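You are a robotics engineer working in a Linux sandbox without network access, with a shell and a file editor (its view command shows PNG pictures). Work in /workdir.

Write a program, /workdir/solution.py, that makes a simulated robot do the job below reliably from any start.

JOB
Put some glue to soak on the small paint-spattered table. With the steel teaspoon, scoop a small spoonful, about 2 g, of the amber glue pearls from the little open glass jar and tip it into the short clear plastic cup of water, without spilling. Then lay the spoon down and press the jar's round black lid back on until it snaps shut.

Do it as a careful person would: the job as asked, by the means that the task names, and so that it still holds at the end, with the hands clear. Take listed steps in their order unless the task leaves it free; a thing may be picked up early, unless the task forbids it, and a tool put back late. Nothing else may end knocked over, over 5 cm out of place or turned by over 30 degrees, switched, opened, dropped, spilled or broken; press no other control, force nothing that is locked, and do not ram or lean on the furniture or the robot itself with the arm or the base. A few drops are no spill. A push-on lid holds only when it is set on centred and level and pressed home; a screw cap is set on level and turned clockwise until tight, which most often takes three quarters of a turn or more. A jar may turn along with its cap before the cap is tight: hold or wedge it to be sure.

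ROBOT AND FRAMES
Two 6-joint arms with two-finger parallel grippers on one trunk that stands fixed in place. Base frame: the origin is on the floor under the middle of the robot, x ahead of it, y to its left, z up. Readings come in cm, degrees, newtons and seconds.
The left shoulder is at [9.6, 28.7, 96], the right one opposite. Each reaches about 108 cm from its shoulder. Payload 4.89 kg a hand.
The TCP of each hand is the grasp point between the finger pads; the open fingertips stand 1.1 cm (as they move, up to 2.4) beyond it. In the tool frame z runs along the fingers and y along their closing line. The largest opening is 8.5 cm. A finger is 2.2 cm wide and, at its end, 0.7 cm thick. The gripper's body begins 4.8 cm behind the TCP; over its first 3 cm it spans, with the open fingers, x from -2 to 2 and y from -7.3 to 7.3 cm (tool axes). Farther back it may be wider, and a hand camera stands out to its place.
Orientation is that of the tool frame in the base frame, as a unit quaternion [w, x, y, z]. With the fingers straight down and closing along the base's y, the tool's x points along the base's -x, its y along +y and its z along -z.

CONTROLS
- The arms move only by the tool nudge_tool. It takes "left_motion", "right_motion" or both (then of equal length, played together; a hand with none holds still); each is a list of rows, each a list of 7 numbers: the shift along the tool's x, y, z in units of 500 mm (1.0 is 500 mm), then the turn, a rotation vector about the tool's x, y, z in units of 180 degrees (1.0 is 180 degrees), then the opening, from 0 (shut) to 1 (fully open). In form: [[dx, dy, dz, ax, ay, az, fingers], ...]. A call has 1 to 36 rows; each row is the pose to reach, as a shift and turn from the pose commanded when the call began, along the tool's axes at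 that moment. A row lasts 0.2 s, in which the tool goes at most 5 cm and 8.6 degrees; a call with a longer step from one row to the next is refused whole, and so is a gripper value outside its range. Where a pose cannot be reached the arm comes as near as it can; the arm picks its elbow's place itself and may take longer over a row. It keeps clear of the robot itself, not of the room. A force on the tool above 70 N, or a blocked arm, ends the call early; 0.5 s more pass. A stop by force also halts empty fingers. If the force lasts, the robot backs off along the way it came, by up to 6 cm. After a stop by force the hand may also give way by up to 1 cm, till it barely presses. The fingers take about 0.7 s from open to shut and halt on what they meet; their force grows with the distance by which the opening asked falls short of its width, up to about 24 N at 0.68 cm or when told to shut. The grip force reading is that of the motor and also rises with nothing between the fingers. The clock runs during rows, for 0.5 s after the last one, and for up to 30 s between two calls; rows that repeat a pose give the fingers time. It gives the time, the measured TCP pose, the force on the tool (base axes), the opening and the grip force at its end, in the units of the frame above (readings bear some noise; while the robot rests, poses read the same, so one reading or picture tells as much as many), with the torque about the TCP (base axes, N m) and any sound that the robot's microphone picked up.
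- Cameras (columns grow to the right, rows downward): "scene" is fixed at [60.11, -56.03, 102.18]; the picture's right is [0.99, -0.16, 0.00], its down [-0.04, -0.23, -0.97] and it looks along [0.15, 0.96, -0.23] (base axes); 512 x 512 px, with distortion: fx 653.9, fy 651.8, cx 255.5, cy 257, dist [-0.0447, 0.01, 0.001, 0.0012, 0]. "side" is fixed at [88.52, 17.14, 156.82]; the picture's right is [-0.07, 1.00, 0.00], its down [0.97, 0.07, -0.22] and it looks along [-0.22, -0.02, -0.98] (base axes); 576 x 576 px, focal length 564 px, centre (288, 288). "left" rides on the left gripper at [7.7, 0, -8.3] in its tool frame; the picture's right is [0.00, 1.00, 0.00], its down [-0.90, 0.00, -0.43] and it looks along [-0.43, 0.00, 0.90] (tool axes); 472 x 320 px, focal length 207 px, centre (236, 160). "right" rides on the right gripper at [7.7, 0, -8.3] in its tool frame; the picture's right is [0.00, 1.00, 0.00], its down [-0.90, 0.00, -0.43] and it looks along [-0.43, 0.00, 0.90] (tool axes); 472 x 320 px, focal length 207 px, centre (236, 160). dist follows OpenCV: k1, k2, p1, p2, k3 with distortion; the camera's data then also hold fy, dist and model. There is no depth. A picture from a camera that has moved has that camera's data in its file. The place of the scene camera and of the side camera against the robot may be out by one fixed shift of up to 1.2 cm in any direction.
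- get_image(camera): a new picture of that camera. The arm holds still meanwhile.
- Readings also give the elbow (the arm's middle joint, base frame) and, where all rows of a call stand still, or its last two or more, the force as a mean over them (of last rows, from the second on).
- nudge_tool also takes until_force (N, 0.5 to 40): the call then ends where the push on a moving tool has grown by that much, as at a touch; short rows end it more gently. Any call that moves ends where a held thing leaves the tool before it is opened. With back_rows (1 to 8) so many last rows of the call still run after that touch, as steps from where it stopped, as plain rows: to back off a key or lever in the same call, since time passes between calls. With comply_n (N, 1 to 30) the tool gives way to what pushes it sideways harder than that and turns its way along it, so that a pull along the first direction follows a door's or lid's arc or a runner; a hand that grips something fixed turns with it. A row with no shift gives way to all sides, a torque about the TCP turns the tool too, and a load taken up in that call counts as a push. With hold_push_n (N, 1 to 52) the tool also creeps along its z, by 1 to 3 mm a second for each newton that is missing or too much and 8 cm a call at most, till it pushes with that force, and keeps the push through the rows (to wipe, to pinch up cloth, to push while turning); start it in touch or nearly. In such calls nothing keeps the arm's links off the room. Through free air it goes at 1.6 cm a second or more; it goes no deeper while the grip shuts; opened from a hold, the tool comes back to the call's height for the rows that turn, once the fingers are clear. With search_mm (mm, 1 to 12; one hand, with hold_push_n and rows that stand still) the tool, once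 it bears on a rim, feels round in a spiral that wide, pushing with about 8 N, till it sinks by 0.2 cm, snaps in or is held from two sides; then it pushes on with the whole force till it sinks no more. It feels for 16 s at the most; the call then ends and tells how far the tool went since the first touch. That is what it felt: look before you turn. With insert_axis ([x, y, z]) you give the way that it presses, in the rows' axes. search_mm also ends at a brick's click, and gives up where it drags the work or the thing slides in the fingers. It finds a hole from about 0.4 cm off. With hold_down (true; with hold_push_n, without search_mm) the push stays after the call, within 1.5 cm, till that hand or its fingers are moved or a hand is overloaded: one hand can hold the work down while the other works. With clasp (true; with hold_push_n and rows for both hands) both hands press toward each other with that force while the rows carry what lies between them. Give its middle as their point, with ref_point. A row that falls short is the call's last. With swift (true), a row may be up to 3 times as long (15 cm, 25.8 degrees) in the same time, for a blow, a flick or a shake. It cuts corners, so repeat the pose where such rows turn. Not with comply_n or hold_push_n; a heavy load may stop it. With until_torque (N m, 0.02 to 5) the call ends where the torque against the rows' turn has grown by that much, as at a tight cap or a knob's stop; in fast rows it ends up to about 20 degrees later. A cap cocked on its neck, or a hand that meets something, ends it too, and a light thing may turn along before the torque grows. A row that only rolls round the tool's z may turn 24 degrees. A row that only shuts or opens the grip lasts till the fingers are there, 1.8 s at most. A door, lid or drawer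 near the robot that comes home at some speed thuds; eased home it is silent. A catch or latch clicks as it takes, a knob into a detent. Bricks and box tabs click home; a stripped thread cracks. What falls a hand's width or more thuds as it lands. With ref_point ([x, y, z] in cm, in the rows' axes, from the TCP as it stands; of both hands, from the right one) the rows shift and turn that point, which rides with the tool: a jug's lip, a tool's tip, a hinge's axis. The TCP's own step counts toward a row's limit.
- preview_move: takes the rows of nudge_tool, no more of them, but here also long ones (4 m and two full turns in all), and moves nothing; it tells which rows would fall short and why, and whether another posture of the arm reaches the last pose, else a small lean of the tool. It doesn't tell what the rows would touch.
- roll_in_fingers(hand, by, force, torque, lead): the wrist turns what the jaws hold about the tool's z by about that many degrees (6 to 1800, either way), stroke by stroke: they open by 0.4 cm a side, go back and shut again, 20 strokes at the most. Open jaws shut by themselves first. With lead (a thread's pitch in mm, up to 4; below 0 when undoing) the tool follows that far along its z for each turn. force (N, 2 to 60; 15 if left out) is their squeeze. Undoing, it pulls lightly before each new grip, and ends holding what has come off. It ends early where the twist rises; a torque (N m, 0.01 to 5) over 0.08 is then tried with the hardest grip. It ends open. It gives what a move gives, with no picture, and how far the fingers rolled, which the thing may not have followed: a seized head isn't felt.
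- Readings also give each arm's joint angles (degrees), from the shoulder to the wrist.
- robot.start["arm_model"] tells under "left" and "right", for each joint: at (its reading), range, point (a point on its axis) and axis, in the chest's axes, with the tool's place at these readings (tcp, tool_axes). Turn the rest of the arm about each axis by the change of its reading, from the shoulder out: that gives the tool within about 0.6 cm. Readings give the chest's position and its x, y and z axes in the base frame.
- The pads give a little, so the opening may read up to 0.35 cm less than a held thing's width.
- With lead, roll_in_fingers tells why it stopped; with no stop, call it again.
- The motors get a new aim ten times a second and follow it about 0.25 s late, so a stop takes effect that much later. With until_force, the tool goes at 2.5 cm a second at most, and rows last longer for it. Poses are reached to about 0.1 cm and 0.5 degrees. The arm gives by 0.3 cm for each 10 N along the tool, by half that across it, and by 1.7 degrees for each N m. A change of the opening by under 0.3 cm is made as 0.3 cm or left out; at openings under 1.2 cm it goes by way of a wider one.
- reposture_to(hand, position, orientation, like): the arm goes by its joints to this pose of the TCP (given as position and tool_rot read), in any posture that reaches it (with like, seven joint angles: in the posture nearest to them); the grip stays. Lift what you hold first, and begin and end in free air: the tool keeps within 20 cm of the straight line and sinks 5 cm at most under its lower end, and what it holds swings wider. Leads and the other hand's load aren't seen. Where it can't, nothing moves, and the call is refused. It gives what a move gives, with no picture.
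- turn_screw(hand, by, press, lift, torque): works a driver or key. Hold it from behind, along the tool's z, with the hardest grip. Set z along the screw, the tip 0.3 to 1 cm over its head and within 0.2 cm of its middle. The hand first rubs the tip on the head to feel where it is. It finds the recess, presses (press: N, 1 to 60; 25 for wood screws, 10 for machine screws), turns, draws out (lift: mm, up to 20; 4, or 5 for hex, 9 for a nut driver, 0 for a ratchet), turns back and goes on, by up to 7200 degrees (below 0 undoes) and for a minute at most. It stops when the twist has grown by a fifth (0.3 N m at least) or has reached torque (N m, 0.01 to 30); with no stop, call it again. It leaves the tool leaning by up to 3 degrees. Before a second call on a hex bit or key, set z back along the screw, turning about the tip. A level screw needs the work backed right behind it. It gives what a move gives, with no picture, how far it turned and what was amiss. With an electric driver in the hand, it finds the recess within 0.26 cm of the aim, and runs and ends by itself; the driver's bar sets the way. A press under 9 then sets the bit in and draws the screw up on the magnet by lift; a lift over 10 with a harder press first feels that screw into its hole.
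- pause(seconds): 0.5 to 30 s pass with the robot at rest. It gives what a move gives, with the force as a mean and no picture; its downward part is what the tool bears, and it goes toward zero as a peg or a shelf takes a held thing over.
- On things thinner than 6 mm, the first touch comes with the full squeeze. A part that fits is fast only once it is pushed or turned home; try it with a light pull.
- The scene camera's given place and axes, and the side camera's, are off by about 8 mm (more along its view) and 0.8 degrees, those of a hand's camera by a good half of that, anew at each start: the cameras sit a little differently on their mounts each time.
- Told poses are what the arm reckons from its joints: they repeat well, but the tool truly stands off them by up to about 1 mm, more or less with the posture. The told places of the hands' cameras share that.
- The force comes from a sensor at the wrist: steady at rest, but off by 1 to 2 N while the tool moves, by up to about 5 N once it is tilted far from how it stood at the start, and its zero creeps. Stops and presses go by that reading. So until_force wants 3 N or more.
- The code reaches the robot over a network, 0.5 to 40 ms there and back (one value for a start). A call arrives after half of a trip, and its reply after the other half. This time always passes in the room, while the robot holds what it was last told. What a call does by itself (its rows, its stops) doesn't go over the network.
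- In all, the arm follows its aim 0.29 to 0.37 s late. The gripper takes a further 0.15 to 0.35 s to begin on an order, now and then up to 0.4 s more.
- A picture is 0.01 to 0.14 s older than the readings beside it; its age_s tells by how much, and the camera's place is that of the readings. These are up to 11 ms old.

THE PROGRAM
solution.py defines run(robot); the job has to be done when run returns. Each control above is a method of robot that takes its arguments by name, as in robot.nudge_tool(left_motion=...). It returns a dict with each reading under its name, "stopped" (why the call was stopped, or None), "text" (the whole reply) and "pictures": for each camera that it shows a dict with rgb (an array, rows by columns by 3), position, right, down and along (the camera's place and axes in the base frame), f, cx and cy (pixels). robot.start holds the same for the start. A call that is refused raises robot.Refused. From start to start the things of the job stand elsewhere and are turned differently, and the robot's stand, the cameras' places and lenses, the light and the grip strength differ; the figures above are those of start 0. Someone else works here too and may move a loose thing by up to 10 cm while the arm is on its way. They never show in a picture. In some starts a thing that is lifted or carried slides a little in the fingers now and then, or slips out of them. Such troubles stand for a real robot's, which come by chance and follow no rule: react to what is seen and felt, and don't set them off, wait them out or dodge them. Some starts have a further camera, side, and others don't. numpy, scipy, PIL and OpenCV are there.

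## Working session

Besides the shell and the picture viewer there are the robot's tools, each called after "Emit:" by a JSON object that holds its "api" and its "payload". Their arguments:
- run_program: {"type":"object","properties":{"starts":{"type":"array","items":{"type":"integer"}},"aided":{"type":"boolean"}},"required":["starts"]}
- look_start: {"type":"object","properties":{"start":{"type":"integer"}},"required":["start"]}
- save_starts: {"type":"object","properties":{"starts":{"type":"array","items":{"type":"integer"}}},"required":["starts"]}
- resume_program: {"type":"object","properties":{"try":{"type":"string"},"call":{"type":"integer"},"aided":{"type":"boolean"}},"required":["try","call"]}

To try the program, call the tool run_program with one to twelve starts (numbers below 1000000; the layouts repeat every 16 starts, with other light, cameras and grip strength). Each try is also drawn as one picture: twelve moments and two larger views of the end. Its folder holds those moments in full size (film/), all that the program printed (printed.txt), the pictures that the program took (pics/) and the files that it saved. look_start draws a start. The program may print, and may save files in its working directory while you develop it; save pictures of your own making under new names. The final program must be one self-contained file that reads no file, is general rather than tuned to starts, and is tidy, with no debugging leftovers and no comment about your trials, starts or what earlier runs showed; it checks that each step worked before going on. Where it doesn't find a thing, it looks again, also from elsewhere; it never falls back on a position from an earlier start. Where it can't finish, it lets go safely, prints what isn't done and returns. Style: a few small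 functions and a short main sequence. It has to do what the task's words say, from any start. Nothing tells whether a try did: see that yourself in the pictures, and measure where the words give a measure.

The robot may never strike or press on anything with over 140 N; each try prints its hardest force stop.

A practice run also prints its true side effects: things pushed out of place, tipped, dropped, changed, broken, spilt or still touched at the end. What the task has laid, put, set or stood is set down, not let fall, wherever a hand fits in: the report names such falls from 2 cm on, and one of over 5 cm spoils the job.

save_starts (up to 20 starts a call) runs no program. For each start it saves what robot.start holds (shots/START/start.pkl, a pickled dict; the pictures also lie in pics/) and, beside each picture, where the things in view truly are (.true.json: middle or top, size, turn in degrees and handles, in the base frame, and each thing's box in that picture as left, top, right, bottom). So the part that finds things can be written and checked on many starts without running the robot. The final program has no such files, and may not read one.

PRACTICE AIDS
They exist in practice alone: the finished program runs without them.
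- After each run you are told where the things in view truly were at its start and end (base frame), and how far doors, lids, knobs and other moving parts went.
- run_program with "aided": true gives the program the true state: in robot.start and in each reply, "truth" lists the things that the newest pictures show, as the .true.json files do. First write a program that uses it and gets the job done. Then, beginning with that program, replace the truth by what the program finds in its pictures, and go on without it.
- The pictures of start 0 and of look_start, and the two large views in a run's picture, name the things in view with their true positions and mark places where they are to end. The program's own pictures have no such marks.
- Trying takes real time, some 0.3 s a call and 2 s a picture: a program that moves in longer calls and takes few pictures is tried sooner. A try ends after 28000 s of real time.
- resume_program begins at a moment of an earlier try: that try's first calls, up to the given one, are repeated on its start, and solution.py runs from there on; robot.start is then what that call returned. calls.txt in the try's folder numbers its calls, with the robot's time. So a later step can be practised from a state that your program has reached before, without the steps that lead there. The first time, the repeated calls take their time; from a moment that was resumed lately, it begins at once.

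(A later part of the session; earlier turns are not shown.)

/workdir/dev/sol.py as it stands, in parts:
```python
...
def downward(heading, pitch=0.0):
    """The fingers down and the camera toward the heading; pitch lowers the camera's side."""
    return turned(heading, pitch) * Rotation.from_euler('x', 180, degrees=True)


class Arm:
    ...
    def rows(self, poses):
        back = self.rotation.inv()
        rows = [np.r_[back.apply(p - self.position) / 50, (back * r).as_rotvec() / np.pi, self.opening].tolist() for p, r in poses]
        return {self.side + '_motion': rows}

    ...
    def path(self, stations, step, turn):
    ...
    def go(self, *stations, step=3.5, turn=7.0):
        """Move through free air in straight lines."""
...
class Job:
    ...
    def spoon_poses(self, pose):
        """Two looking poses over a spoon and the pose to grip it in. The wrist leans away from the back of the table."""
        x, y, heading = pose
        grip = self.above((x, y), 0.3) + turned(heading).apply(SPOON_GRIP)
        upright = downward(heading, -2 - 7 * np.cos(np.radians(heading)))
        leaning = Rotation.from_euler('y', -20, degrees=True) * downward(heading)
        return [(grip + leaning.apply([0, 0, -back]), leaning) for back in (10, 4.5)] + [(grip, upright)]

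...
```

Emit:
{"api": "run_program", "payload": {"starts": [33,34,35,36,37,38,39,40]}}

```text
start 33: the program crashed; ended at 62 s after 36 calls; force stops 0; side effects: spoon is still touched; picture: runs/020_start33/film.png
truly, at the start (base frame, cm): teaspoon middle [82.7, 31.0, 67.1], turned -176.0 degrees; glue pearls jar middle [75.0, 22.0, 68.5], turned -90.0 degrees; plastic water cup middle [76.4, 12.1, 69.9], turned -113.0 degrees; coppered lily slat middle [47.5, 65.9, 97.9], turned 0.0 degrees; square-headed lily slat middle [55.6, 65.9, 98.2], turned 0.0 degrees; water lily slat middle [39.5, 65.9, 97.9], turned 0.0 degrees; pale lily slat middle [64.1, 65.9, 98.1], turned 0.0 degrees; paint rag middle [73.3, 45.6, 67.9], its own corners [[65.0, 44.1, 65.7], [78.7, 41.1, 66.4], [81.0, 46.0, 66.4], [68.0, 49.4, 66.1]], 36% lying open; grape slat middle [72.9, 65.9, 98.0], turned 0.0 degrees; rinsing mug middle [81.0, 52.4, 69.6], turned 135.0 degrees; plastic palette middle [84.3, 37.0, 66.2], turned -90.0 degrees
truly, at the end (base frame, cm): teaspoon middle [76.0, 29.0, 77.4], turned 180.0 degrees; glue pearls jar middle [75.0, 22.0, 68.5], turned -90.0 degrees; plastic water cup middle [76.4, 12.1, 69.9], turned -113.0 degrees; plastic palette middle [84.4, 37.0, 66.2], turned -90.0 degrees; glue pearls lid middle [88.0, 19.0, 66.6], turned -90.0 degrees; paint rag middle [73.4, 45.6, 67.9], its own corners [[65.0, 44.0, 65.7], [78.7, 41.1, 66.4], [81.0, 46.0, 66.4], [68.0, 49.4, 66.1]], 36% lying open; fine brush middle [95.9, 17.7, 66.2], turned 94.0 degrees; rinsing mug middle [81.0, 52.4, 69.6], turned 135.0 degrees; fine brush middle [103.0, 37.3, 84.9], turned 77.0 degrees; fine brush middle [97.8, 15.4, 66.4], turned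 87.0 degrees; green earth pot lid middle [104.6, 25.6, 73.6], turned -88.0 degrees; dark blue pot lid middle [104.6, 33.3, 73.6], turned -92.0 degrees; green earth paint pot middle [104.6, 25.6, 70.6], turned -88.0 degrees; dark blue paint pot middle [104.6, 33.3, 70.6], turned -92.0 degrees; fine brush middle [99.3, 14.9, 66.3], turned 87.0 degrees; picture card middle [103.8, 41.8, 84.5], turned -90.0 degrees
fix [ 0.15 -0.13  0.02] [-0.07 -0.15  0.71] 65.98
  spoon [ 82.85  31.03 183.6 ] score 1.07
(jar 0.45) (cup 0.42) (lid 0.29) spoon look [ 82.82  31.03 183.33] score 0.89 offset 0
spoon look [ 82.95  31.02 183.22] score 0.81 offset 0
touch True [ 0.01  0.01 -0.02]
width 0.79
Traceback (most recent call last):
  File "solution.py", line 636, in run
    job.take_spoon()
    ~~~~~~~~~~~~~~^^
  File "solution.py", line 470, in take_spoon
    if self.try_spoon():
       ~~~~~~~~~~~~~~^^
  File "solution.py", line 458, in try_spoon
    return self.see_held_spoon() is not None
           ~~~~~~~~~~~~~~~~~~~^^
  File "solution.py", line 501, in see_held_spoon
    print('held', np.round(raw, 1), '*' * slip.any(), '%.2f/%.2f fill %.2f' % (score, old, fill), arm.width)  #DBG
                                    ~~~~^~~~~~~~~~~~
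TypeError: can't multiply sequence by non-int of type 'numpy.bool'

start 34: the program crashed; ended at 64 s after 36 calls; force stops 0; side effects: spoon is still touched; picture: runs/020_start34/film.png
truly, at the start (base frame, cm): teaspoon middle [76.3, 35.3, 67.1], turned 160.0 degrees; glue pearls jar middle [67.3, 21.2, 68.5], turned -92.0 degrees; plastic water cup middle [68.0, 11.0, 69.9], turned -90.0 degrees; pale lily slat middle [59.1, 65.9, 98.1], turned 0.0 degrees; grape slat middle [67.9, 65.9, 98.0], turned 0.0 degrees; square-headed lily slat middle [50.6, 65.9, 98.2], turned 0.0 degrees; coppered lily slat middle [42.4, 65.9, 97.9], turned 0.0 degrees; paint rag middle [68.3, 45.6, 67.9], its own corners [[60.0, 44.1, 65.7], [73.7, 41.1, 66.4], [76.0, 46.0, 66.4], [63.0, 49.4, 66.1]], 36% lying open; water lily slat middle [34.5, 65.9, 97.9], turned 0.0 degrees; rinsing mug middle [76.0, 52.4, 69.6], turned 135.0 degrees; plastic palette middle [79.3, 37.0, 66.2], turned -90.0 degrees; laurel slat middle [26.8, 65.8, 97.6], turned 0.0 degrees; picture card middle [98.8, 41.8, 84.5], turned -90.0 degrees; silvered olive slat middle [19.0, 65.8, 97.5], turned 0.0 degrees; wicker basket middle [99.2, 41.2, 79.2], turned -88.0 degrees; raw sienna pot lid middle [99.6, 51.1, 73.6], turned -88.0 degrees
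truly, at the end (base frame, cm): teaspoon middle [69.1, 33.3, 77.4], turned 179.0 degrees; glue pearls jar middle [67.3, 21.2, 68.5], turned -92.0 degrees; plastic water cup middle [68.0, 11.0, 69.9], turned -90.0 degrees; plastic palette middle [79.3, 37.0, 66.2], turned -90.0 degrees; paint rag middle [68.3, 45.6, 67.9], its own corners [[60.0, 44.1, 65.7], [73.7, 41.1, 66.4], [76.0, 46.0, 66.4], [63.0, 49.4, 66.1]], 36% lying open; rinsing mug middle [76.0, 52.4, 69.6], turned 135.0 degrees; glue pearls lid middle [83.0, 19.0, 66.6], turned -90.0 degrees; fine brush middle [90.9, 17.7, 66.2], turned 94.0 degrees; dark blue pot lid middle [99.6, 33.3, 73.6], turned -92.0 degrees; picture card middle [98.8, 41.8, 84.5], turned -90.0 degrees; dark blue paint pot middle [99.6, 33.3, 70.6], turned -92.0 degrees; wicker basket middle [99.2, 41.2, 79.2], turned -88.0 degrees; red paint pot middle [99.6, 39.2, 70.6], turned -89.0 degrees; fine brush middle [92.8, 15.4, 66.4], turned 87.0 degrees; white paint pot middle [99.6, 45.2, 70.6], turned -91.0 degrees; fine brush middle [94.3, 14.9, 66.3], turned 87.0 degrees
fix [ 0.2  -0.08  0.88] [-0.7  -0.09  0.27] 66.03
  spoon [ 76.47  35.28 160.03] score 0.93
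(jar 0.39) (cup 0.42) (lid 0.41) spoon look [ 76.53  35.24 159.96] score 0.96 offset 0
spoon look [ 76.56  35.24 160.06] score 1.02 offset 0
touch True [ 0.02 -0.01 -0.02]
width 0.8
Traceback (most recent call last):
  File "solution.py", line 636, in run
    job.take_spoon()
    ~~~~~~~~~~~~~~^^
  File "solution.py", line 470, in take_spoon
    if self.try_spoon():
       ~~~~~~~~~~~~~~^^
  File "solution.py", line 458, in try_spoon
    return self.see_held_spoon() is not None
           ~~~~~~~~~~~~~~~~~~~^^
  File "solution.py", line 501, in see_held_spoon
    print('held', np.round(raw, 1), '*' * slip.any(), '%.2f/%.2f fill %.2f' % (score, old, fill), arm.width)  #DBG
                                    ~~~~^~~~~~~~~~~~
TypeError: can't multiply sequence by non-int of type 'numpy.bool'

start 35: the program crashed; ended at 64 s after 36 calls; force stops 0; side effects: spoon is still touched; picture: runs/020_start35/film.png
truly, at the start (base frame, cm): teaspoon middle [82.9, 35.5, 67.1], turned -161.0 degrees; glue pearls jar middle [67.5, 20.9, 68.5], turned -59.0 degrees; plastic water cup middle [68.0, 11.0, 69.9], turned -90.0 degrees; square-headed lily slat middle [50.6, 65.9, 98.2], turned 0.0 degrees; pale lily slat middle [59.1, 65.9, 98.1], turned 0.0 degrees; coppered lily slat middle [42.5, 65.9, 97.9], turned 0.0 degrees; grape slat middle [67.9, 65.9, 98.0], turned 0.0 degrees; water lily slat middle [34.5, 65.9, 97.9], turned 0.0 degrees; paint rag middle [68.3, 45.6, 67.9], its own corners [[60.0, 44.1, 65.7], [73.7, 41.1, 66.4], [76.0, 46.0, 66.4], [63.0, 49.4, 66.1]], 36% lying open; laurel slat middle [26.8, 65.8, 97.6], turned 0.0 degrees; rinsing mug middle [76.0, 52.4, 69.6], turned 135.0 degrees; plastic palette middle [79.3,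 37.0, 66.2], turned -90.0 degrees; silvered olive slat middle [19.0, 65.8, 97.5], turned 0.0 degrees; chrome maulstick middle [88.0, -1.2, 59.1], turned -90.0 degrees; glue pearls lid middle [83.0, 19.0, 66.6], turned -90.0 degrees
truly, at the end (base frame, cm): teaspoon middle [70.8, 33.6, 77.5], turned -180.0 degrees; glue pearls jar middle [67.5, 20.9, 68.5], turned -59.0 degrees; plastic water cup middle [68.0, 11.0, 69.9], turned -90.0 degrees; plastic palette middle [79.4, 37.0, 66.2], turned -90.0 degrees; paint rag middle [68.3, 45.6, 67.9], its own corners [[60.0, 44.1, 65.7], [73.7, 41.1, 66.4], [76.0, 46.0, 66.4], [63.0, 49.4, 66.1]], 36% lying open; rinsing mug middle [76.0, 52.4, 69.6], turned 135.0 degrees; glue pearls lid middle [83.0, 19.0, 66.6], turned -90.0 degrees; fine brush middle [98.0, 37.3, 84.9], turned 77.0 degrees; dark blue pot lid middle [99.6, 33.3, 73.6], turned -92.0 degrees; fine brush middle [90.9, 17.7, 66.2], turned 94.0 degrees; picture card middle [98.8, 41.8, 84.5], turned -90.0 degrees; dark blue paint pot middle [99.6, 33.3, 70.6], turned -92.0 degrees; wicker basket middle [99.2, 41.1, 79.2], turned -88.0 degrees; green earth pot lid middle [99.6, 25.6, 73.6], turned -88.0 degrees; red paint pot middle [99.6, 39.2, 70.6], turned -89.0 degrees; green earth paint pot middle [99.6, 25.6, 70.6], turned -88.0 degrees
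fix [-0.42 -0.3  -0.85] [ 0.18 -0.2  -0.11] 66.02
  spoon [ 83.    35.47 199.14] score 0.76
(jar 0.43) (cup 0.40) (lid 0.39) spoon look [ 83.03  35.43 198.76] score 0.78 offset 0
spoon look [ 83.09  35.52 199.4 ] score 0.76 offset 0
touch True [0.   0.06 0.  ]
width 0.79
Traceback (most recent call last):
  File "solution.py", line 636, in run
    job.take_spoon()
    ~~~~~~~~~~~~~~^^
  File "solution.py", line 470, in take_spoon
    if self.try_spoon():
       ~~~~~~~~~~~~~~^^
  File "solution.py", line 458, in try_spoon
    return self.see_held_spoon() is not None
           ~~~~~~~~~~~~~~~~~~~^^
  File "solution.py", line 501, in see_held_spoon
    print('held', np.round(raw, 1), '*' * slip.any(), '%.2f/%.2f fill %.2f' % (score, old, fill), arm.width)  #DBG
                                    ~~~~^~~~~~~~~~~~
TypeError: can't multiply sequence by non-int of type 'numpy.bool'

start 36: the program crashed; ended at 72 s after 38 calls; force stops 0; side effects: spoon is still touched; picture: runs/020_start36/film.png
truly, at the start (base frame, cm): teaspoon middle [78.8, 36.0, 67.0], turned 18.0 degrees; glue pearls jar middle [71.7, 22.8, 68.5], turned 72.0 degrees; plastic water cup middle [73.4, 12.7, 69.9], turned -173.0 degrees; square-headed lily slat middle [55.6, 65.9, 98.2], turned 0.0 degrees; paint rag middle [73.3, 45.6, 67.9], its own corners [[65.0, 44.1, 65.7], [78.7, 41.1, 66.4], [81.0, 46.0, 66.4], [68.0, 49.4, 66.1]], 36% lying open; pale lily slat middle [64.1, 65.9, 98.1], turned 0.0 degrees; coppered lily slat middle [47.5, 65.9, 97.9], turned 0.0 degrees; grape slat middle [72.9, 65.9, 98.0], turned 0.0 degrees; water lily slat middle [39.5, 65.9, 97.9], turned 0.0 degrees; rinsing mug middle [81.0, 52.4, 69.6], turned 135.0 degrees; laurel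 slat middle [31.8, 65.8, 97.6], turned 0.0 degrees; plastic palette middle [84.3, 37.0, 66.2], turned -90.0 degrees; silvered olive slat middle [24.0, 65.8, 97.5], turned 0.0 degrees; glue pearls lid middle [88.0, 19.0, 66.6], turned -90.0 degrees
truly, at the end (base frame, cm): teaspoon middle [74.0, 34.1, 76.8], turned 180.0 degrees; glue pearls jar middle [71.7, 22.8, 68.5], turned 72.0 degrees; plastic water cup middle [73.4, 12.7, 69.9], turned -173.0 degrees; plastic palette middle [84.3, 37.0, 66.2], turned -90.0 degrees; paint rag middle [73.3, 45.6, 67.9], its own corners [[65.0, 44.1, 65.7], [78.7, 41.1, 66.4], [81.0, 46.0, 66.4], [68.0, 49.4, 66.1]], 36% lying open; rinsing mug middle [81.0, 52.4, 69.6], turned 135.0 degrees; glue pearls lid middle [88.0, 19.0, 66.6], turned -90.0 degrees; fine brush middle [103.0, 37.3, 84.9], turned 77.0 degrees; fine brush middle [95.9, 17.7, 66.2], turned 94.0 degrees; dark blue pot lid middle [104.6, 33.3, 73.6], turned -92.0 degrees; picture card middle [103.8, 41.8, 84.5], turned -90.0 degrees; wicker basket middle [104.2, 41.1, 79.2], turned -88.0 degrees; dark blue paint pot middle [104.6, 33.3, 70.6], turned -92.0 degrees; green earth pot lid middle [104.6, 25.6, 73.6], turned -88.0 degrees; red paint pot middle [104.6, 39.2, 70.6], turned -89.0 degrees; green earth paint pot middle [104.6, 25.6, 70.6], turned -88.0 degrees
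fix [ 0.39  0.05 -0.6 ] [0.39 0.13 0.1 ] 66.07
  spoon [78.69 36.08 16.27] score 0.87
(jar 0.43) (cup 0.42) (lid 0.39) spoon look [79.24 36.42 15.26] score 0.59 offset 0
spoon look [78.52 35.69 19.36] score 0.66 offset 0
touch True [ 0.   -0.04 -0.11]
width 0.81
Traceback (most recent call last):
  File "solution.py", line 636, in run
    job.take_spoon()
    ~~~~~~~~~~~~~~^^
  File "solution.py", line 470, in take_spoon
    if self.try_spoon():
       ~~~~~~~~~~~~~~^^
  File "solution.py", line 458, in try_spoon
    return self.see_held_spoon() is not None
           ~~~~~~~~~~~~~~~~~~~^^
  File "solution.py", line 501, in see_held_spoon
    print('held', np.round(raw, 1), '*' * slip.any(), '%.2f/%.2f fill %.2f' % (score, old, fill), arm.width)  #DBG
                                    ~~~~^~~~~~~~~~~~
TypeError: can't multiply sequence by non-int of type 'numpy.bool'

start 37: the program crashed; ended at 62 s after 36 calls; force stops 0; side effects: spoon is still touched; picture: runs/020_start37/film.png
truly, at the start (base frame, cm): teaspoon middle [88.0, 32.6, 67.1], turned 159.0 degrees; glue pearls jar middle [77.4, 21.5, 68.5], turned 31.0 degrees; plastic water cup middle [73.0, 11.0, 69.9], turned -90.0 degrees; pale lily slat middle [64.1, 65.9, 98.1], turned 0.0 degrees; grape slat middle [72.9, 65.9, 98.0], turned 0.0 degrees; square-headed lily slat middle [55.6, 65.9, 98.2], turned 0.0 degrees; paint rag middle [73.3, 45.6, 67.9], its own corners [[65.0, 44.1, 65.7], [78.7, 41.1, 66.4], [81.0, 46.0, 66.4], [68.0, 49.4, 66.1]], 36% lying open; coppered lily slat middle [47.5, 65.9, 97.9], turned 0.0 degrees; rinsing mug middle [81.0, 52.4, 69.6], turned 135.0 degrees; water lily slat middle [39.5, 65.9, 97.9], turned 0.0 degrees; plastic palette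 middle [84.3, 37.0, 66.2], turned -90.0 degrees; fine brush middle [103.0, 37.3, 84.9], turned 77.0 degrees; picture card middle [103.8, 41.8, 84.5], turned -90.0 degrees; wicker basket middle [104.2, 41.1, 79.2], turned -88.0 degrees; glue pearls lid middle [88.0, 19.0, 66.6], turned -90.0 degrees
truly, at the end (base frame, cm): teaspoon middle [77.0, 30.6, 77.5], turned -180.0 degrees; glue pearls jar middle [77.4, 21.5, 68.5], turned 31.0 degrees; plastic water cup middle [73.0, 11.0, 69.9], turned -90.0 degrees; plastic palette middle [84.3, 37.0, 66.2], turned -90.0 degrees; glue pearls lid middle [88.0, 19.0, 66.6], turned -90.0 degrees; paint rag middle [73.3, 45.6, 67.9], its own corners [[65.0, 44.1, 65.7], [78.7, 41.1, 66.4], [81.0, 46.0, 66.4], [68.0, 49.4, 66.1]], 36% lying open; rinsing mug middle [81.0, 52.4, 69.6], turned 135.0 degrees; fine brush middle [95.9, 17.7, 66.2], turned 94.0 degrees; fine brush middle [103.0, 37.3, 84.9], turned 77.0 degrees; dark blue pot lid middle [104.6, 33.3, 73.6], turned -92.0 degrees; green earth pot lid middle [104.6, 25.6, 73.6], turned -88.0 degrees; dark blue paint pot middle [104.6, 33.3, 70.6], turned -92.0 degrees; fine brush middle [97.8, 15.4, 66.4], turned 87.0 degrees; green earth paint pot middle [104.6, 25.6, 70.6], turned -88.0 degrees; picture card middle [103.8, 41.8, 84.5], turned -90.0 degrees; wicker basket middle [104.2, 41.1, 79.2], turned -88.0 degrees
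fix [ 0.31  0.03 -0.16] [-0.45 -0.77 -0.15] 66.2
  spoon [ 88.13  32.61 159.02] score 0.88
(jar 0.43) (cup 0.46) (lid 0.38) spoon look [ 88.15  32.61 159.19] score 0.81 offset 0
spoon look [ 88.24  32.63 159.89] score 0.87 offset 0
touch True [0.05 0.02 0.  ]
width 0.81
Traceback (most recent call last):
  File "solution.py", line 636, in run
    job.take_spoon()
    ~~~~~~~~~~~~~~^^
  File "solution.py", line 470, in take_spoon
    if self.try_spoon():
       ~~~~~~~~~~~~~~^^
  File "solution.py", line 458, in try_spoon
    return self.see_held_spoon() is not None
           ~~~~~~~~~~~~~~~~~~~^^
  File "solution.py", line 501, in see_held_spoon
    print('held', np.round(raw, 1), '*' * slip.any(), '%.2f/%.2f fill %.2f' % (score, old, fill), arm.width)  #DBG
                                    ~~~~^~~~~~~~~~~~
TypeError: can't multiply sequence by non-int of type 'numpy.bool'

start 38: the program crashed; ended at 73 s after 39 calls; force stops 0; side effects: spoon is still touched; picture: runs/020_start38/film.png
truly, at the start (base frame, cm): teaspoon middle [75.6, 31.9, 67.1], turned 1.0 degrees; glue pearls jar middle [72.0, 21.3, 68.5], turned 1.0 degrees; plastic water cup middle [65.8, 10.2, 69.9], turned 55.0 degrees; square-headed lily slat middle [50.6, 65.9, 98.2], turned 0.0 degrees; pale lily slat middle [59.1, 65.9, 98.1], turned 0.0 degrees; coppered lily slat middle [42.5, 65.9, 97.9], turned 0.0 degrees; water lily slat middle [34.5, 65.9, 97.9], turned 0.0 degrees; grape slat middle [67.9, 65.9, 98.0], turned 0.0 degrees; paint rag middle [68.3, 45.6, 67.9], its own corners [[60.0, 44.1, 65.7], [73.7, 41.1, 66.4], [76.0, 46.0, 66.4], [63.0, 49.4, 66.1]], 36% lying open; rinsing mug middle [76.0, 52.4, 69.6], turned 135.0 degrees; glue pearls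 lid middle [83.0, 19.0, 66.6], turned -90.0 degrees; plastic palette middle [79.3, 37.0, 66.2], turned -90.0 degrees; dark green pot lid middle [99.6, 7.8, 73.6], turned -92.0 degrees
truly, at the end (base frame, cm): teaspoon middle [69.6, 30.1, 76.9], turned 179.0 degrees; glue pearls jar middle [72.0, 21.3, 68.5], turned 1.0 degrees; plastic water cup middle [65.8, 10.2, 69.9], turned 55.0 degrees; plastic palette middle [79.3, 36.9, 66.2], turned -90.0 degrees; paint rag middle [68.3, 45.6, 67.9], its own corners [[60.0, 44.1, 65.7], [73.7, 41.1, 66.4], [76.0, 46.0, 66.4], [63.0, 49.4, 66.1]], 36% lying open; glue pearls lid middle [83.0, 19.0, 66.6], turned -90.0 degrees; rinsing mug middle [76.0, 52.4, 69.6], turned 135.0 degrees; fine brush middle [90.9, 17.7, 66.2], turned 94.0 degrees; fine brush middle [92.8, 15.4, 66.4], turned 87.0 degrees; dark blue paint pot middle [99.6, 33.3, 70.6], turned -92.0 degrees; picture card middle [98.8, 41.8, 84.5], turned -90.0 degrees; fine brush middle [94.3, 14.9, 66.3], turned 87.0 degrees; violet pot lid middle [99.6, 19.7, 73.6], turned -91.0 degrees; wicker basket middle [99.2, 41.1, 79.2], turned -88.0 degrees; red paint pot middle [99.6, 39.2, 70.6], turned -89.0 degrees; violet paint pot middle [99.6, 19.7, 70.6], turned -91.0 degrees
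fix [-0.11 -0.14  1.36] [0.03 0.17 0.04] 66.01
  spoon [75.45 32.05  0.77] score 0.96
(jar 0.42) (cup 0.40) (lid 0.30) spoon look [75.39 32.02  0.55] score 0.94 offset 0
spoon look [75.35 32.03  0.46] score 0.90 offset 0
touch True [-0.15 -0.44 -0.04]
width 0.81
Traceback (most recent call last):
  File "solution.py", line 636, in run
    job.take_spoon()
    ~~~~~~~~~~~~~~^^
  File "solution.py", line 470, in take_spoon
    if self.try_spoon():
       ~~~~~~~~~~~~~~^^
  File "solution.py", line 458, in try_spoon
    return self.see_held_spoon() is not None
           ~~~~~~~~~~~~~~~~~~~^^
  File "solution.py", line 501, in see_held_spoon
    print('held', np.round(raw, 1), '*' * slip.any(), '%.2f/%.2f fill %.2f' % (score, old, fill), arm.width)  #DBG
                                    ~~~~^~~~~~~~~~~~
TypeError: can't multiply sequence by non-int of type 'numpy.bool'

start 39: the program crashed; ended at 71 s after 38 calls; force stops 0; side effects: spoon is still touched; picture: runs/020_start39/film.png
truly, at the start (base frame, cm): teaspoon middle [83.9, 32.2, 67.1], turned 11.0 degrees; glue pearls jar middle [78.3, 21.8, 68.5], turned 117.0 degrees; plastic water cup middle [71.0, 10.8, 69.9], turned 34.0 degrees; coppered lily slat middle [47.5, 65.9, 97.9], turned 0.0 degrees; square-headed lily slat middle [55.6, 65.9, 98.2], turned 0.0 degrees; pale lily slat middle [64.1, 65.9, 98.1], turned 0.0 degrees; water lily slat middle [39.5, 65.9, 97.9], turned 0.0 degrees; paint rag middle [73.3, 45.6, 67.9], its own corners [[65.0, 44.1, 65.7], [78.7, 41.1, 66.4], [81.0, 46.0, 66.4], [68.0, 49.4, 66.1]], 36% lying open; laurel slat middle [31.8, 65.8, 97.6], turned 0.0 degrees; grape slat middle [72.9, 65.9, 98.0], turned 0.0 degrees; silvered olive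 slat middle [24.0, 65.8, 97.5], turned 0.0 degrees; rinsing mug middle [81.0, 52.4, 69.6], turned 135.0 degrees; plastic palette middle [84.3, 37.0, 66.2], turned -90.0 degrees; hook chain middle [21.9, 62.2, 68.5], turned to 0.0 degrees (shut -70.0, open 70.0)
truly, at the end (base frame, cm): teaspoon middle [76.2, 30.2, 76.9], turned 180.0 degrees; glue pearls jar middle [78.3, 21.8, 68.5], turned 117.0 degrees; plastic water cup middle [71.0, 10.8, 69.9], turned 34.0 degrees; plastic palette middle [84.3, 37.0, 66.2], turned -90.0 degrees; glue pearls lid middle [88.0, 19.0, 66.6], turned -90.0 degrees; paint rag middle [73.3, 45.6, 67.9], its own corners [[65.0, 44.1, 65.7], [78.7, 41.1, 66.4], [81.0, 46.0, 66.4], [68.0, 49.4, 66.1]], 36% lying open; rinsing mug middle [81.0, 52.4, 69.6], turned 135.0 degrees; fine brush middle [95.9, 17.7, 66.2], turned 94.0 degrees; fine brush middle [103.0, 37.3, 84.9], turned 77.0 degrees; dark blue pot lid middle [104.6, 33.3, 73.6], turned -92.0 degrees; green earth pot lid middle [104.6, 25.6, 73.6], turned -88.0 degrees; fine brush middle [97.8, 15.4, 66.4], turned 87.0 degrees; dark blue paint pot middle [104.6, 33.3, 70.6], turned -92.0 degrees; green earth paint pot middle [104.6, 25.6, 70.6], turned -88.0 degrees; picture card middle [103.8, 41.8, 84.5], turned -90.0 degrees; violet pot lid middle [104.6, 19.7, 73.6], turned -91.0 degrees
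truly, parts that move: hook chain turns from -70 (shut) to 70 (open) degrees: 0 at the start, 0 to 0 on the way, 0 at the end
fix [-0.07 -0.03 -0.53] [0.24 0.29 0.12] 66.06
  spoon [83.85 32.14  9.64] score 1.01
(jar 0.47) (cup 0.45) (lid 0.40) spoon look [83.86 31.98 11.75] score 1.11 offset 0
spoon look [83.76 32.23  9.35] score 0.80 offset 0
touch True [-0.01  0.    0.  ]
width 0.74
Traceback (most recent call last):
  File "solution.py", line 636, in run
    job.take_spoon()
    ~~~~~~~~~~~~~~^^
  File "solution.py", line 470, in take_spoon
    if self.try_spoon():
       ~~~~~~~~~~~~~~^^
  File "solution.py", line 458, in try_spoon
    return self.see_held_spoon() is not None
           ~~~~~~~~~~~~~~~~~~~^^
  File "solution.py", line 501, in see_held_spoon
    print('held', np.round(raw, 1), '*' * slip.any(), '%.2f/%.2f fill %.2f' % (score, old, fill), arm.width)  #DBG
                                    ~~~~^~~~~~~~~~~~
TypeError: can't multiply sequence by non-int of type 'numpy.bool'

start 40: the program crashed; ended at 69 s after 36 calls; force stops 0; side effects: spoon is still touched; picture: runs/020_start40/film.png
truly, at the start (base frame, cm): teaspoon middle [84.0, 34.5, 67.2], turned 51.0 degrees; glue pearls jar middle [70.0, 22.0, 68.5], turned -90.0 degrees; plastic water cup middle [70.5, 13.3, 69.9], turned -91.0 degrees; square-headed lily slat middle [50.6, 65.9, 98.2], turned 0.0 degrees; coppered lily slat middle [42.5, 65.9, 97.9], turned 0.0 degrees; pale lily slat middle [59.1, 65.9, 98.1], turned 0.0 degrees; water lily slat middle [34.5, 65.9, 97.9], turned 0.0 degrees; grape slat middle [67.9, 65.9, 98.0], turned 0.0 degrees; laurel slat middle [26.8, 65.8, 97.6], turned 0.0 degrees; paint rag middle [68.3, 45.6, 67.9],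 its own corners [[60.0, 44.1, 65.7], [73.7, 41.1, 66.4], [76.0, 46.0, 66.4], [63.0, 49.4, 66.1]], 36% lying open; rinsing mug middle [76.0, 52.4, 69.6], turned 135.0 degrees; glue pearls lid middle [83.0, 19.0, 66.6], turned -90.0 degrees
truly, at the end (base frame, cm): teaspoon middle [72.9, 32.4, 77.0], turned 180.0 degrees; glue pearls jar middle [70.0, 22.0, 68.5], turned -90.0 degrees; plastic water cup middle [70.5, 13.3, 69.9], turned -91.0 degrees; plastic palette middle [79.4, 37.0, 66.2], turned -90.0 degrees; paint rag middle [68.3, 45.6, 67.9], its own corners [[60.0, 44.0, 65.7], [73.7, 41.1, 66.4], [76.0, 46.0, 66.4], [63.0, 49.4, 66.1]], 36% lying open; glue pearls lid middle [83.0, 19.0, 66.6], turned -90.0 degrees; rinsing mug middle [76.0, 52.4, 69.6], turned 135.0 degrees; fine brush middle [98.0, 37.3, 84.9], turned 77.0 degrees; fine brush middle [90.9, 17.7, 66.2], turned 94.0 degrees; green earth pot lid middle [99.6, 25.6, 73.6], turned -88.0 degrees; picture card middle [98.8, 41.8, 84.5], turned -90.0 degrees; dark blue paint pot middle [99.6, 33.3, 70.6], turned -92.0 degrees; wicker basket middle [99.2, 41.1, 79.2], turned -88.0 degrees; red paint pot middle [99.6, 39.2, 70.6], turned -89.0 degrees; green earth paint pot middle [99.6, 25.6, 70.6], turned -88.0 degrees; fine brush middle [92.8, 15.4, 66.4], turned 87.0 degrees
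fix [-0.24 -0.13 -0.63] [ 0.54 -0.06 -0.63] 66.1
  spoon [84.06 34.4  51.12] score 1.17
(jar 0.40) (cup 0.35) (lid 0.30) spoon look [84.07 34.24 52.18] score 0.98 offset 0
spoon look [83.99 34.36 50.56] score 0.88 offset 0
touch True [0.03 0.06 0.  ]
width 0.76
Traceback (most recent call last):
  File "solution.py", line 636, in run
    job.take_spoon()
    ~~~~~~~~~~~~~~^^
  File "solution.py", line 470, in take_spoon
    if self.try_spoon():
       ~~~~~~~~~~~~~~^^
  File "solution.py", line 458, in try_spoon
    return self.see_held_spoon() is not None
           ~~~~~~~~~~~~~~~~~~~^^
  File "solution.py", line 501, in see_held_spoon
    print('held', np.round(raw, 1), '*' * slip.any(), '%.2f/%.2f fill %.2f' % (score, old, fill), arm.width)  #DBG
                                    ~~~~^~~~~~~~~~~~
TypeError: can't multiply sequence by non-int of type 'numpy.bool'
```

```bash
cd /workdir && sed -i "s/'\*' \* slip.any()/'*' * int(slip.any())/" dev/sol.py && cat > dev/ov.py <<'E'
import sys,pickle; sys.path.insert(0,'dev')
from sol import *
ims=[]
for r in sys.argv[1:]:
    sh,fix,z,_=pickle.load(open(r+'/shots.pkl','rb'))
    for s in sh:
        if s[0] in('spoon','held'):
            im=(255*(s[1]['rgb'][...,::-1]/255)**.75).astype(np.uint8)[:260,136:336]
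            ims.append(cv2.resize(im,None,fx=1.5,fy=1.5,interpolation=cv2.INTER_CUBIC)); print(r,s[0],np.round(s[2],2),np.round(s[3].as_euler('ZYX',degrees=True),1))
while len(ims)%6: ims.append(np.zeros_like(ims[0]))
cv2.imwrite('v.png',np.vstack([np.hstack(ims[i:i+6]) for i in range(0,len(ims),6)]))
E
python3 dev/ov.py runs/020_start36 runs/020_start38 runs/020_start39 runs/020_start35; cat runs/020_start38/calls.txt | tail -22
```

```text
runs/020_start36 spoon [73.19 35.51 78.28] [ 17.3 -19.5 174.5]
runs/020_start36 spoon [75.54 35.83 73.06] [ 16.1 -19.4 174.4]
runs/020_start36 held [75.88 34.11 79.11] [179.9   0.2 179.7]
runs/020_start38 spoon [71.62 30.13 78.91] [  5.9  -3.3 179.9]
runs/020_start38 spoon [71.7  30.26 77.9 ] [   5.8   -6.1 -179.6]
runs/020_start38 held [71.98 30.11 79.  ] [180.    0.3 179.8]
runs/020_start39 spoon [78.32 31.71 78.25] [ 10.2 -19.8 176.3]
runs/020_start39 spoon [80.14 31.57 73.07] [ 12.5 -19.3 175.6]
runs/020_start39 held [78.22 30.16 79.08] [180.    0.2 180. ]
runs/020_start35 spoon [81.66 36.23 78.24] [-159.7   18.8 -173.4]
runs/020_start35 spoon [83.57 36.04 72.95] [-160.3   18.9 -173.4]
runs/020_start35 held [73.39 33.5  79.06] [-179.8    0.3  179.9]
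18 24.7 s nudge_tool
19 24.7 s get_image
20 41.7 s nudge_tool
21 42.7 s nudge_tool
22 42.7 s preview_move
23 48.2 s nudge_tool
24 49.2 s nudge_tool
25 50.1 s nudge_tool
26 50.1 s get_image
27 51.0 s nudge_tool
28 51.0 s get_image
29 52.2 s nudge_tool
30 58.6 s nudge_tool
31 59.6 s nudge_tool
32 61.8 s nudge_tool
33 63.5 s nudge_tool
34 64.3 s nudge_tool
35 65.8 s nudge_tool
36 71.2 s nudge_tool
37 72.4 s nudge_tool
38 73.5 s nudge_tool
39 73.5 s get_image
```

View /workdir/v.png

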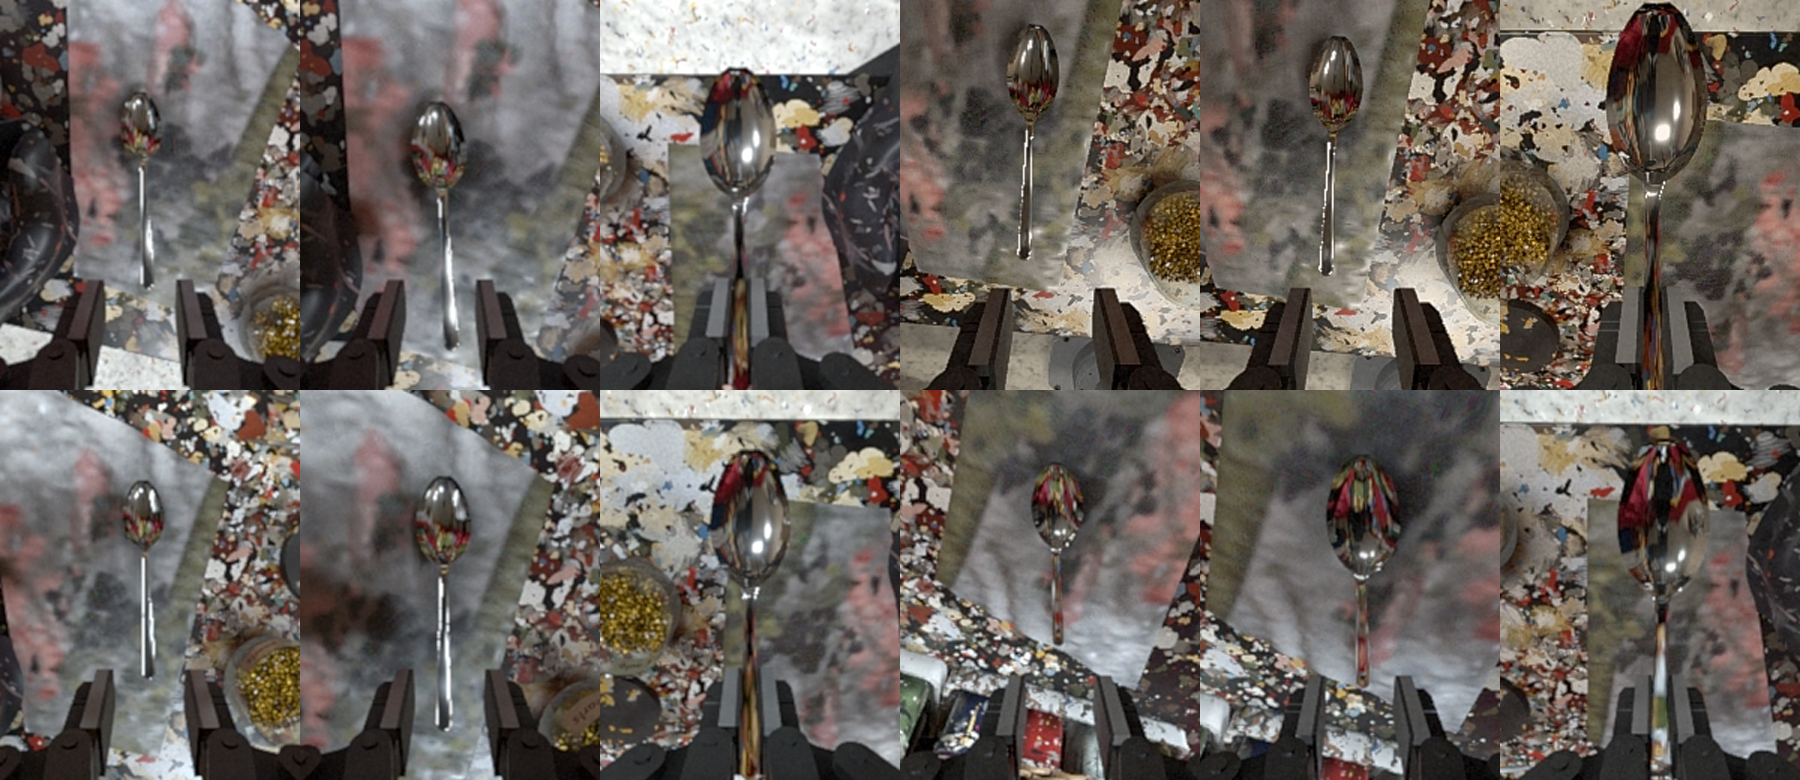

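```bash
cd /workdir && cat > dev/e4.py <<'E'

def run(robot):
    job = Job(robot); arm = job.arm; job.table = 66.01; job.hub = arm.position.copy(); arm.opening = .35
    for heading in (-4, -1.2, 2, 5, 8, 11):
        turn = [(job.hub, downward(h)) for h in np.linspace(180, heading, 4)]
        print(heading, robot.preview_move(**arm.rows(turn + job.spoon_poses((75.45, 32.05, heading))))['text'])
    for heading in (350, 355, 360, 363):
        turn = [(job.hub, downward(h)) for h in np.linspace(180, heading, 4)]
        print(heading, robot.preview_move(**arm.rows(turn + job.spoon_poses((75.45, 32.05, heading))))['text'])
    arm.go((job.hub, downward(10))); print(arm.text)
    arm.go((job.hub, downward(0.7))); print(arm.text)
    print(robot.start['arm_model']['left'] if 'arm_model' in robot.start else '')
E
cat dev/sol.py dev/e4.py > solution.py; python3 -c "
import pickle; s=pickle.load(open('shots/6/start.pkl','rb')); print(s['arm_model']['left'])"
```

```text
{'at': [-22.41, 0.71, 0.0, 120.8, 121.53, 89.99, -22.43], 'range': [[-170.0, 170.0], [-95.0, 112.0], [0.0, 0.0], [2.0, 164.0], [-66.0, 273.0], [-170.0, 170.0], [-175.0, 175.0]], 'point': [[6.0, 42.0, 0.0], [11.26, 29.24, 0.0], [11.26, 29.24, 0.0], [6.76, 41.55, 42.5], [37.65, 54.29, 22.01], [42.49, 42.55, 22.01], [51.74, 46.36, 12.01]], 'axis': [[0.0, 0.0, -1.0], [-0.3812, 0.9245, 0.0], [0.0, 0.0, 0.0], [-0.3812, 0.9245, 0.0], [0.3812, -0.9245, 0.0], [0.9245, 0.3812, 0.0004], [-0.0004, -0.0001, 1.0]], 'slides': [False, False, False, False, False, False, False], 'tcp': [51.75, 46.37, -2.19], 'tool_axes': [[-1.0, 0.0004, -0.0004], [0.0004, 1.0, 0.0001], [0.0004, 0.0001, -1.0]]}
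```

Emit:
{"api": "resume_program", "payload": {"try": "runs/020_start38", "call": 21}}

```text
start 38: the program ran to its end; ended at 50 s after 13 calls; force stops 0; side effects: none; picture: runs/021_start38/film.png
truly, at the start (base frame, cm): teaspoon middle [75.6, 31.9, 67.1], turned 1.0 degrees; glue pearls jar middle [72.0, 21.3, 68.5], turned 1.0 degrees; plastic water cup middle [65.8, 10.2, 69.9], turned 55.0 degrees; square-headed lily slat middle [50.6, 65.9, 98.2], turned 0.0 degrees; pale lily slat middle [59.1, 65.9, 98.1], turned 0.0 degrees; coppered lily slat middle [42.5, 65.9, 97.9], turned 0.0 degrees; water lily slat middle [34.5, 65.9, 97.9], turned 0.0 degrees; grape slat middle [67.9, 65.9, 98.0], turned 0.0 degrees; paint rag middle [68.3, 45.6, 67.9], its own corners [[60.0, 44.1, 65.7], [73.7, 41.1, 66.4], [76.0, 46.0, 66.4], [63.0, 49.4, 66.1]], 36% lying open; rinsing mug middle [76.0, 52.4, 69.6], turned 135.0 degrees; glue pearls lid middle [83.0, 19.0, 66.6], turned -90.0 degrees; plastic palette middle [79.3, 37.0, 66.2], turned -90.0 degrees; dark green pot lid middle [99.6, 7.8, 73.6], turned -92.0 degrees
truly, at the end (base frame, cm): teaspoon middle [75.6, 31.9, 67.1], turned 1.0 degrees; glue pearls jar middle [72.0, 21.3, 68.5], turned 1.0 degrees; plastic water cup middle [65.8, 10.2, 69.9], turned 55.0 degrees; plastic palette middle [79.3, 37.0, 66.2], turned -90.0 degrees; paint rag middle [68.3, 45.6, 67.9], its own corners [[60.0, 44.1, 65.7], [73.7, 41.1, 66.4], [76.0, 46.0, 66.4], [63.0, 49.4, 66.1]], 36% lying open; glue pearls lid middle [83.0, 19.0, 66.6], turned -90.0 degrees; rinsing mug middle [76.0, 52.4, 69.6], turned 135.0 degrees; fine brush middle [90.9, 17.7, 66.2], turned 94.0 degrees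; fine brush middle [92.8, 15.4, 66.4], turned 87.0 degrees; dark blue pot lid middle [99.6, 33.3, 73.6], turned -92.0 degrees; green earth pot lid middle [99.6, 25.6, 73.6], turned -88.0 degrees; dark blue paint pot middle [99.6, 33.3, 70.6], turned -92.0 degrees; green earth paint pot middle [99.6, 25.6, 70.6], turned -88.0 degrees; fine brush middle [94.3, 14.9, 66.3], turned 87.0 degrees; picture card middle [98.8, 41.8, 84.5], turned -90.0 degrees; violet pot lid middle [99.6, 19.7, 73.6], turned -91.0 degrees
ow 5: joint 6 at its end (1 is at the shoulder); short by 3.0 cm and 27.0 degrees; another posture of the arm reaches the last pose)
time: 49.4
left_position: [72.02, 30.01, 79.01]
left_tool_rot: [0.001, 0.996, 0.087, 0.003]
left_contact_force: [-0.2, -0.2, 0.2]
left_wrist_torque: [0.01, -0.04, 0.0]
left_width: 3.0
left_grasp_force: 0.1
left_joint angles: [-1.3, 38.4, 0.0, 93.4, 132.1, 89.9, -171.3]
left_elbow: [32.4, 41.89, 129.3]
right_position: [47.98, -14.98, 108.02]
right_tool_rot: [0.001, 0.0, 1.0, 0.001]
right_contact_force: [-0.3, 0.5, -0.1]
right_wrist_torque: [-0.06, -0.04, 0.01]
right_width: 8.53
right_grasp_force: 0.1
right_joint angles: [17.2, -0.9, 0.0, 100.2, 99.4, 90.0, 17.1]
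right_elbow: [5.19, -41.49, 138.49]
left joints allow a turn about the tool's z of: [0.0, -340.0]
chest position: [-0.0, -0.01, 96.0]
chest axes: [[1.0, 0.0, 0.0], [0.0, 1.0, 0.0], [0.0, 0.0, 1.0]]
time: 50.4
left_position: [71.99, 29.93, 79.03]
left_tool_rot: [0.001, 0.999, 0.05, 0.002]
left_contact_force: [0.3, 0.3, 0.3]
left_wrist_torque: [-0.05, 0.04, -0.01]
left_width: 3.0
left_grasp_force: 0.1
left_joint angles: [-1.2, 38.4, 0.0, 93.3, 131.9, 89.9, -175.5]
left_elbow: [32.42, 41.8, 129.31]
left hand out of reach, approached as far as the arm can: row 2 (row 2: joint 6 at its end (1 is at the shoulder); short by 0.1 cm and 5.0 degrees)
right_position: [47.98, -14.98, 108.03]
right_tool_rot: [0.001, 0.0, 1.0, 0.001]
right_contact_force: [-0.3, 0.6, -0.3]
right_wrist_torque: [-0.07, -0.04, 0.01]
right_width: 8.53
right_grasp_force: 0.0
right_joint angles: [17.2, -0.9, 0.0, 100.2, 99.4, 90.0, 17.1]
right_elbow: [5.19, -41.49, 138.49]
left joints allow a turn about the tool's z of: [0.0, -350.0]
chest position: [-0.0, -0.01, 96.0]
chest axes: [[1.0, 0.0, 0.0], [0.0, 1.0, 0.0], [0.0, 0.0, 1.0]]
{'at': [-16.23, -3.62, 0.0, 117.71, 114.06, 90.0, -16.17], 'range': [[-170.0, 170.0], [-95.0, 112.0], [0.0, 0.0], [2.0, 164.0], [-66.0, 273.0], [-170.0, 170.0], [-175.0, 175.0]], 'point': [[6.0, 42.0, 0.0], [9.86, 28.75, 0.0], [9.86, 28.75, 0.0], [3.62, 40.58, 42.42], [37.98, 50.58, 26.42], [41.53, 38.39, 26.42], [51.13, 41.18, 16.41]], 'axis': [[0.0, 0.0, -1.0], [-0.2795, 0.9601, 0.0], [0.0, 0.0, 0.0], [-0.2795, 0.9601, 0.0], [0.2795, -0.9601, 0.0], [0.9601, 0.2795, -0.0004], [0.0004, 0.0001, 1.0]], 'slides': [False, False, False, False, False, False, False], 'tcp': [51.12, 41.18, 2.21], 'tool_axes': [[-1.0, -0.0011, 0.0004], [-0.0011, 1.0, -0.0001], [-0.0004, -0.0001, -1.0]]}
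```

```bash
cd /workdir && head -c 3500 runs/021_start38/printed.txt
```

```text
-4 every row is in reach
-1.2 every row is in reach
2 left hand would fall short: row 4, 5, 6, 7 (row 4: joint 6 at its end (1 is at the shoulder); short by 0.2 cm and 4.0 degrees; another posture of the arm reaches the last pose)
5 left hand would fall short: row 5, 6, 7 (row 5: joint 6 at its end (1 is at the shoulder); short by 1.6 cm and 13.0 degrees; another posture of the arm reaches the last pose)
8 every row is in reach
11 every row is in reach
350 every row is in reach
355 every row is in reach
360 left hand would fall short: row 4, 5, 6, 7 (row 4: joint 6 at its end (1 is at the shoulder); short by 0.1 cm and 6.0 degrees; another posture of the arm reaches the last pose)
363 left hand would fall short: row 5, 6, 7 (row 5: joint 6 at its end (1 is at the shoulder); short by 3.0 cm and 27.0 degrees; another posture of the arm reaches the last pose)
time: 49.4
left_position: [72.02, 30.01, 79.01]
left_tool_rot: [0.001, 0.996, 0.087, 0.003]
left_contact_force: [-0.2, -0.2, 0.2]
left_wrist_torque: [0.01, -0.04, 0.0]
left_width: 3.0
left_grasp_force: 0.1
left_joint angles: [-1.3, 38.4, 0.0, 93.4, 132.1, 89.9, -171.3]
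left_elbow: [32.4, 41.89, 129.3]
right_position: [47.98, -14.98, 108.02]
right_tool_rot: [0.001, 0.0, 1.0, 0.001]
right_contact_force: [-0.3, 0.5, -0.1]
right_wrist_torque: [-0.06, -0.04, 0.01]
right_width: 8.53
right_grasp_force: 0.1
right_joint angles: [17.2, -0.9, 0.0, 100.2, 99.4, 90.0, 17.1]
right_elbow: [5.19, -41.49, 138.49]
left joints allow a turn about the tool's z of: [0.0, -340.0]
chest position: [-0.0, -0.01, 96.0]
chest axes: [[1.0, 0.0, 0.0], [0.0, 1.0, 0.0], [0.0, 0.0, 1.0]]
time: 50.4
left_position: [71.99, 29.93, 79.03]
left_tool_rot: [0.001, 0.999, 0.05, 0.002]
left_contact_force: [0.3, 0.3, 0.3]
left_wrist_torque: [-0.05, 0.04, -0.01]
left_width: 3.0
left_grasp_force: 0.1
left_joint angles: [-1.2, 38.4, 0.0, 93.3, 131.9, 89.9, -175.5]
left_elbow: [32.42, 41.8, 129.31]
left hand out of reach, approached as far as the arm can: row 2 (row 2: joint 6 at its end (1 is at the shoulder); short by 0.1 cm and 5.0 degrees)
right_position: [47.98, -14.98, 108.03]
right_tool_rot: [0.001, 0.0, 1.0, 0.001]
right_contact_force: [-0.3, 0.6, -0.3]
right_wrist_torque: [-0.07, -0.04, 0.01]
right_width: 8.53
right_grasp_force: 0.0
right_joint angles: [17.2, -0.9, 0.0, 100.2, 99.4, 90.0, 17.1]
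right_elbow: [5.19, -41.49, 138.49]
left joints allow a turn about the tool's z of: [0.0, -350.0]
chest position: [-0.0, -0.01, 96.0]
chest axes: [[1.0, 0.0, 0.0], [0.0, 1.0, 0.0], [0.0, 0.0, 1.0]]
{'at': [-16.23, -3.62, 0.0, 117.71, 114.06, 90.0, -16.17], 'range': [[-170.0, 170.0], [-95.0, 112.0], [0.0, 0.0], [2.0, 164.0], [-66.0, 273.0], [-170.0, 170.0], [-175.0, 175.0]], 'point': [[6.0, 42.0, 0.0], [9.86, 28.75, 0.0], [9.86, 28.75, 0.0], [3.62, 40.58, 42.42], [37.98, 50.58, 26.42], [41.53, 38.39, 26.42], [51.13, 41.18, 16.41]], 'axis': [[0.0, 0.0, -1.0], [-0.2795, 0.9601, 0.0], [0.0, 0.0, 0.0], [-0.2795, 0.9601, 0.0], [0.2795, -0.9601, 0.0], [0.9601, 0.2795, -0.0004], [0.0004, 0.0001, 1.0]], 'slides': [False, False, False, False, False, False, False], 'tcp': [51.12, 41.18, 2.21], 'tool_axes': [[-1.0, -0.0011, 0.0004], [-0.0011, 1.0, -0.0001], [-0.0004, -0.0001, -1.0]]}
```

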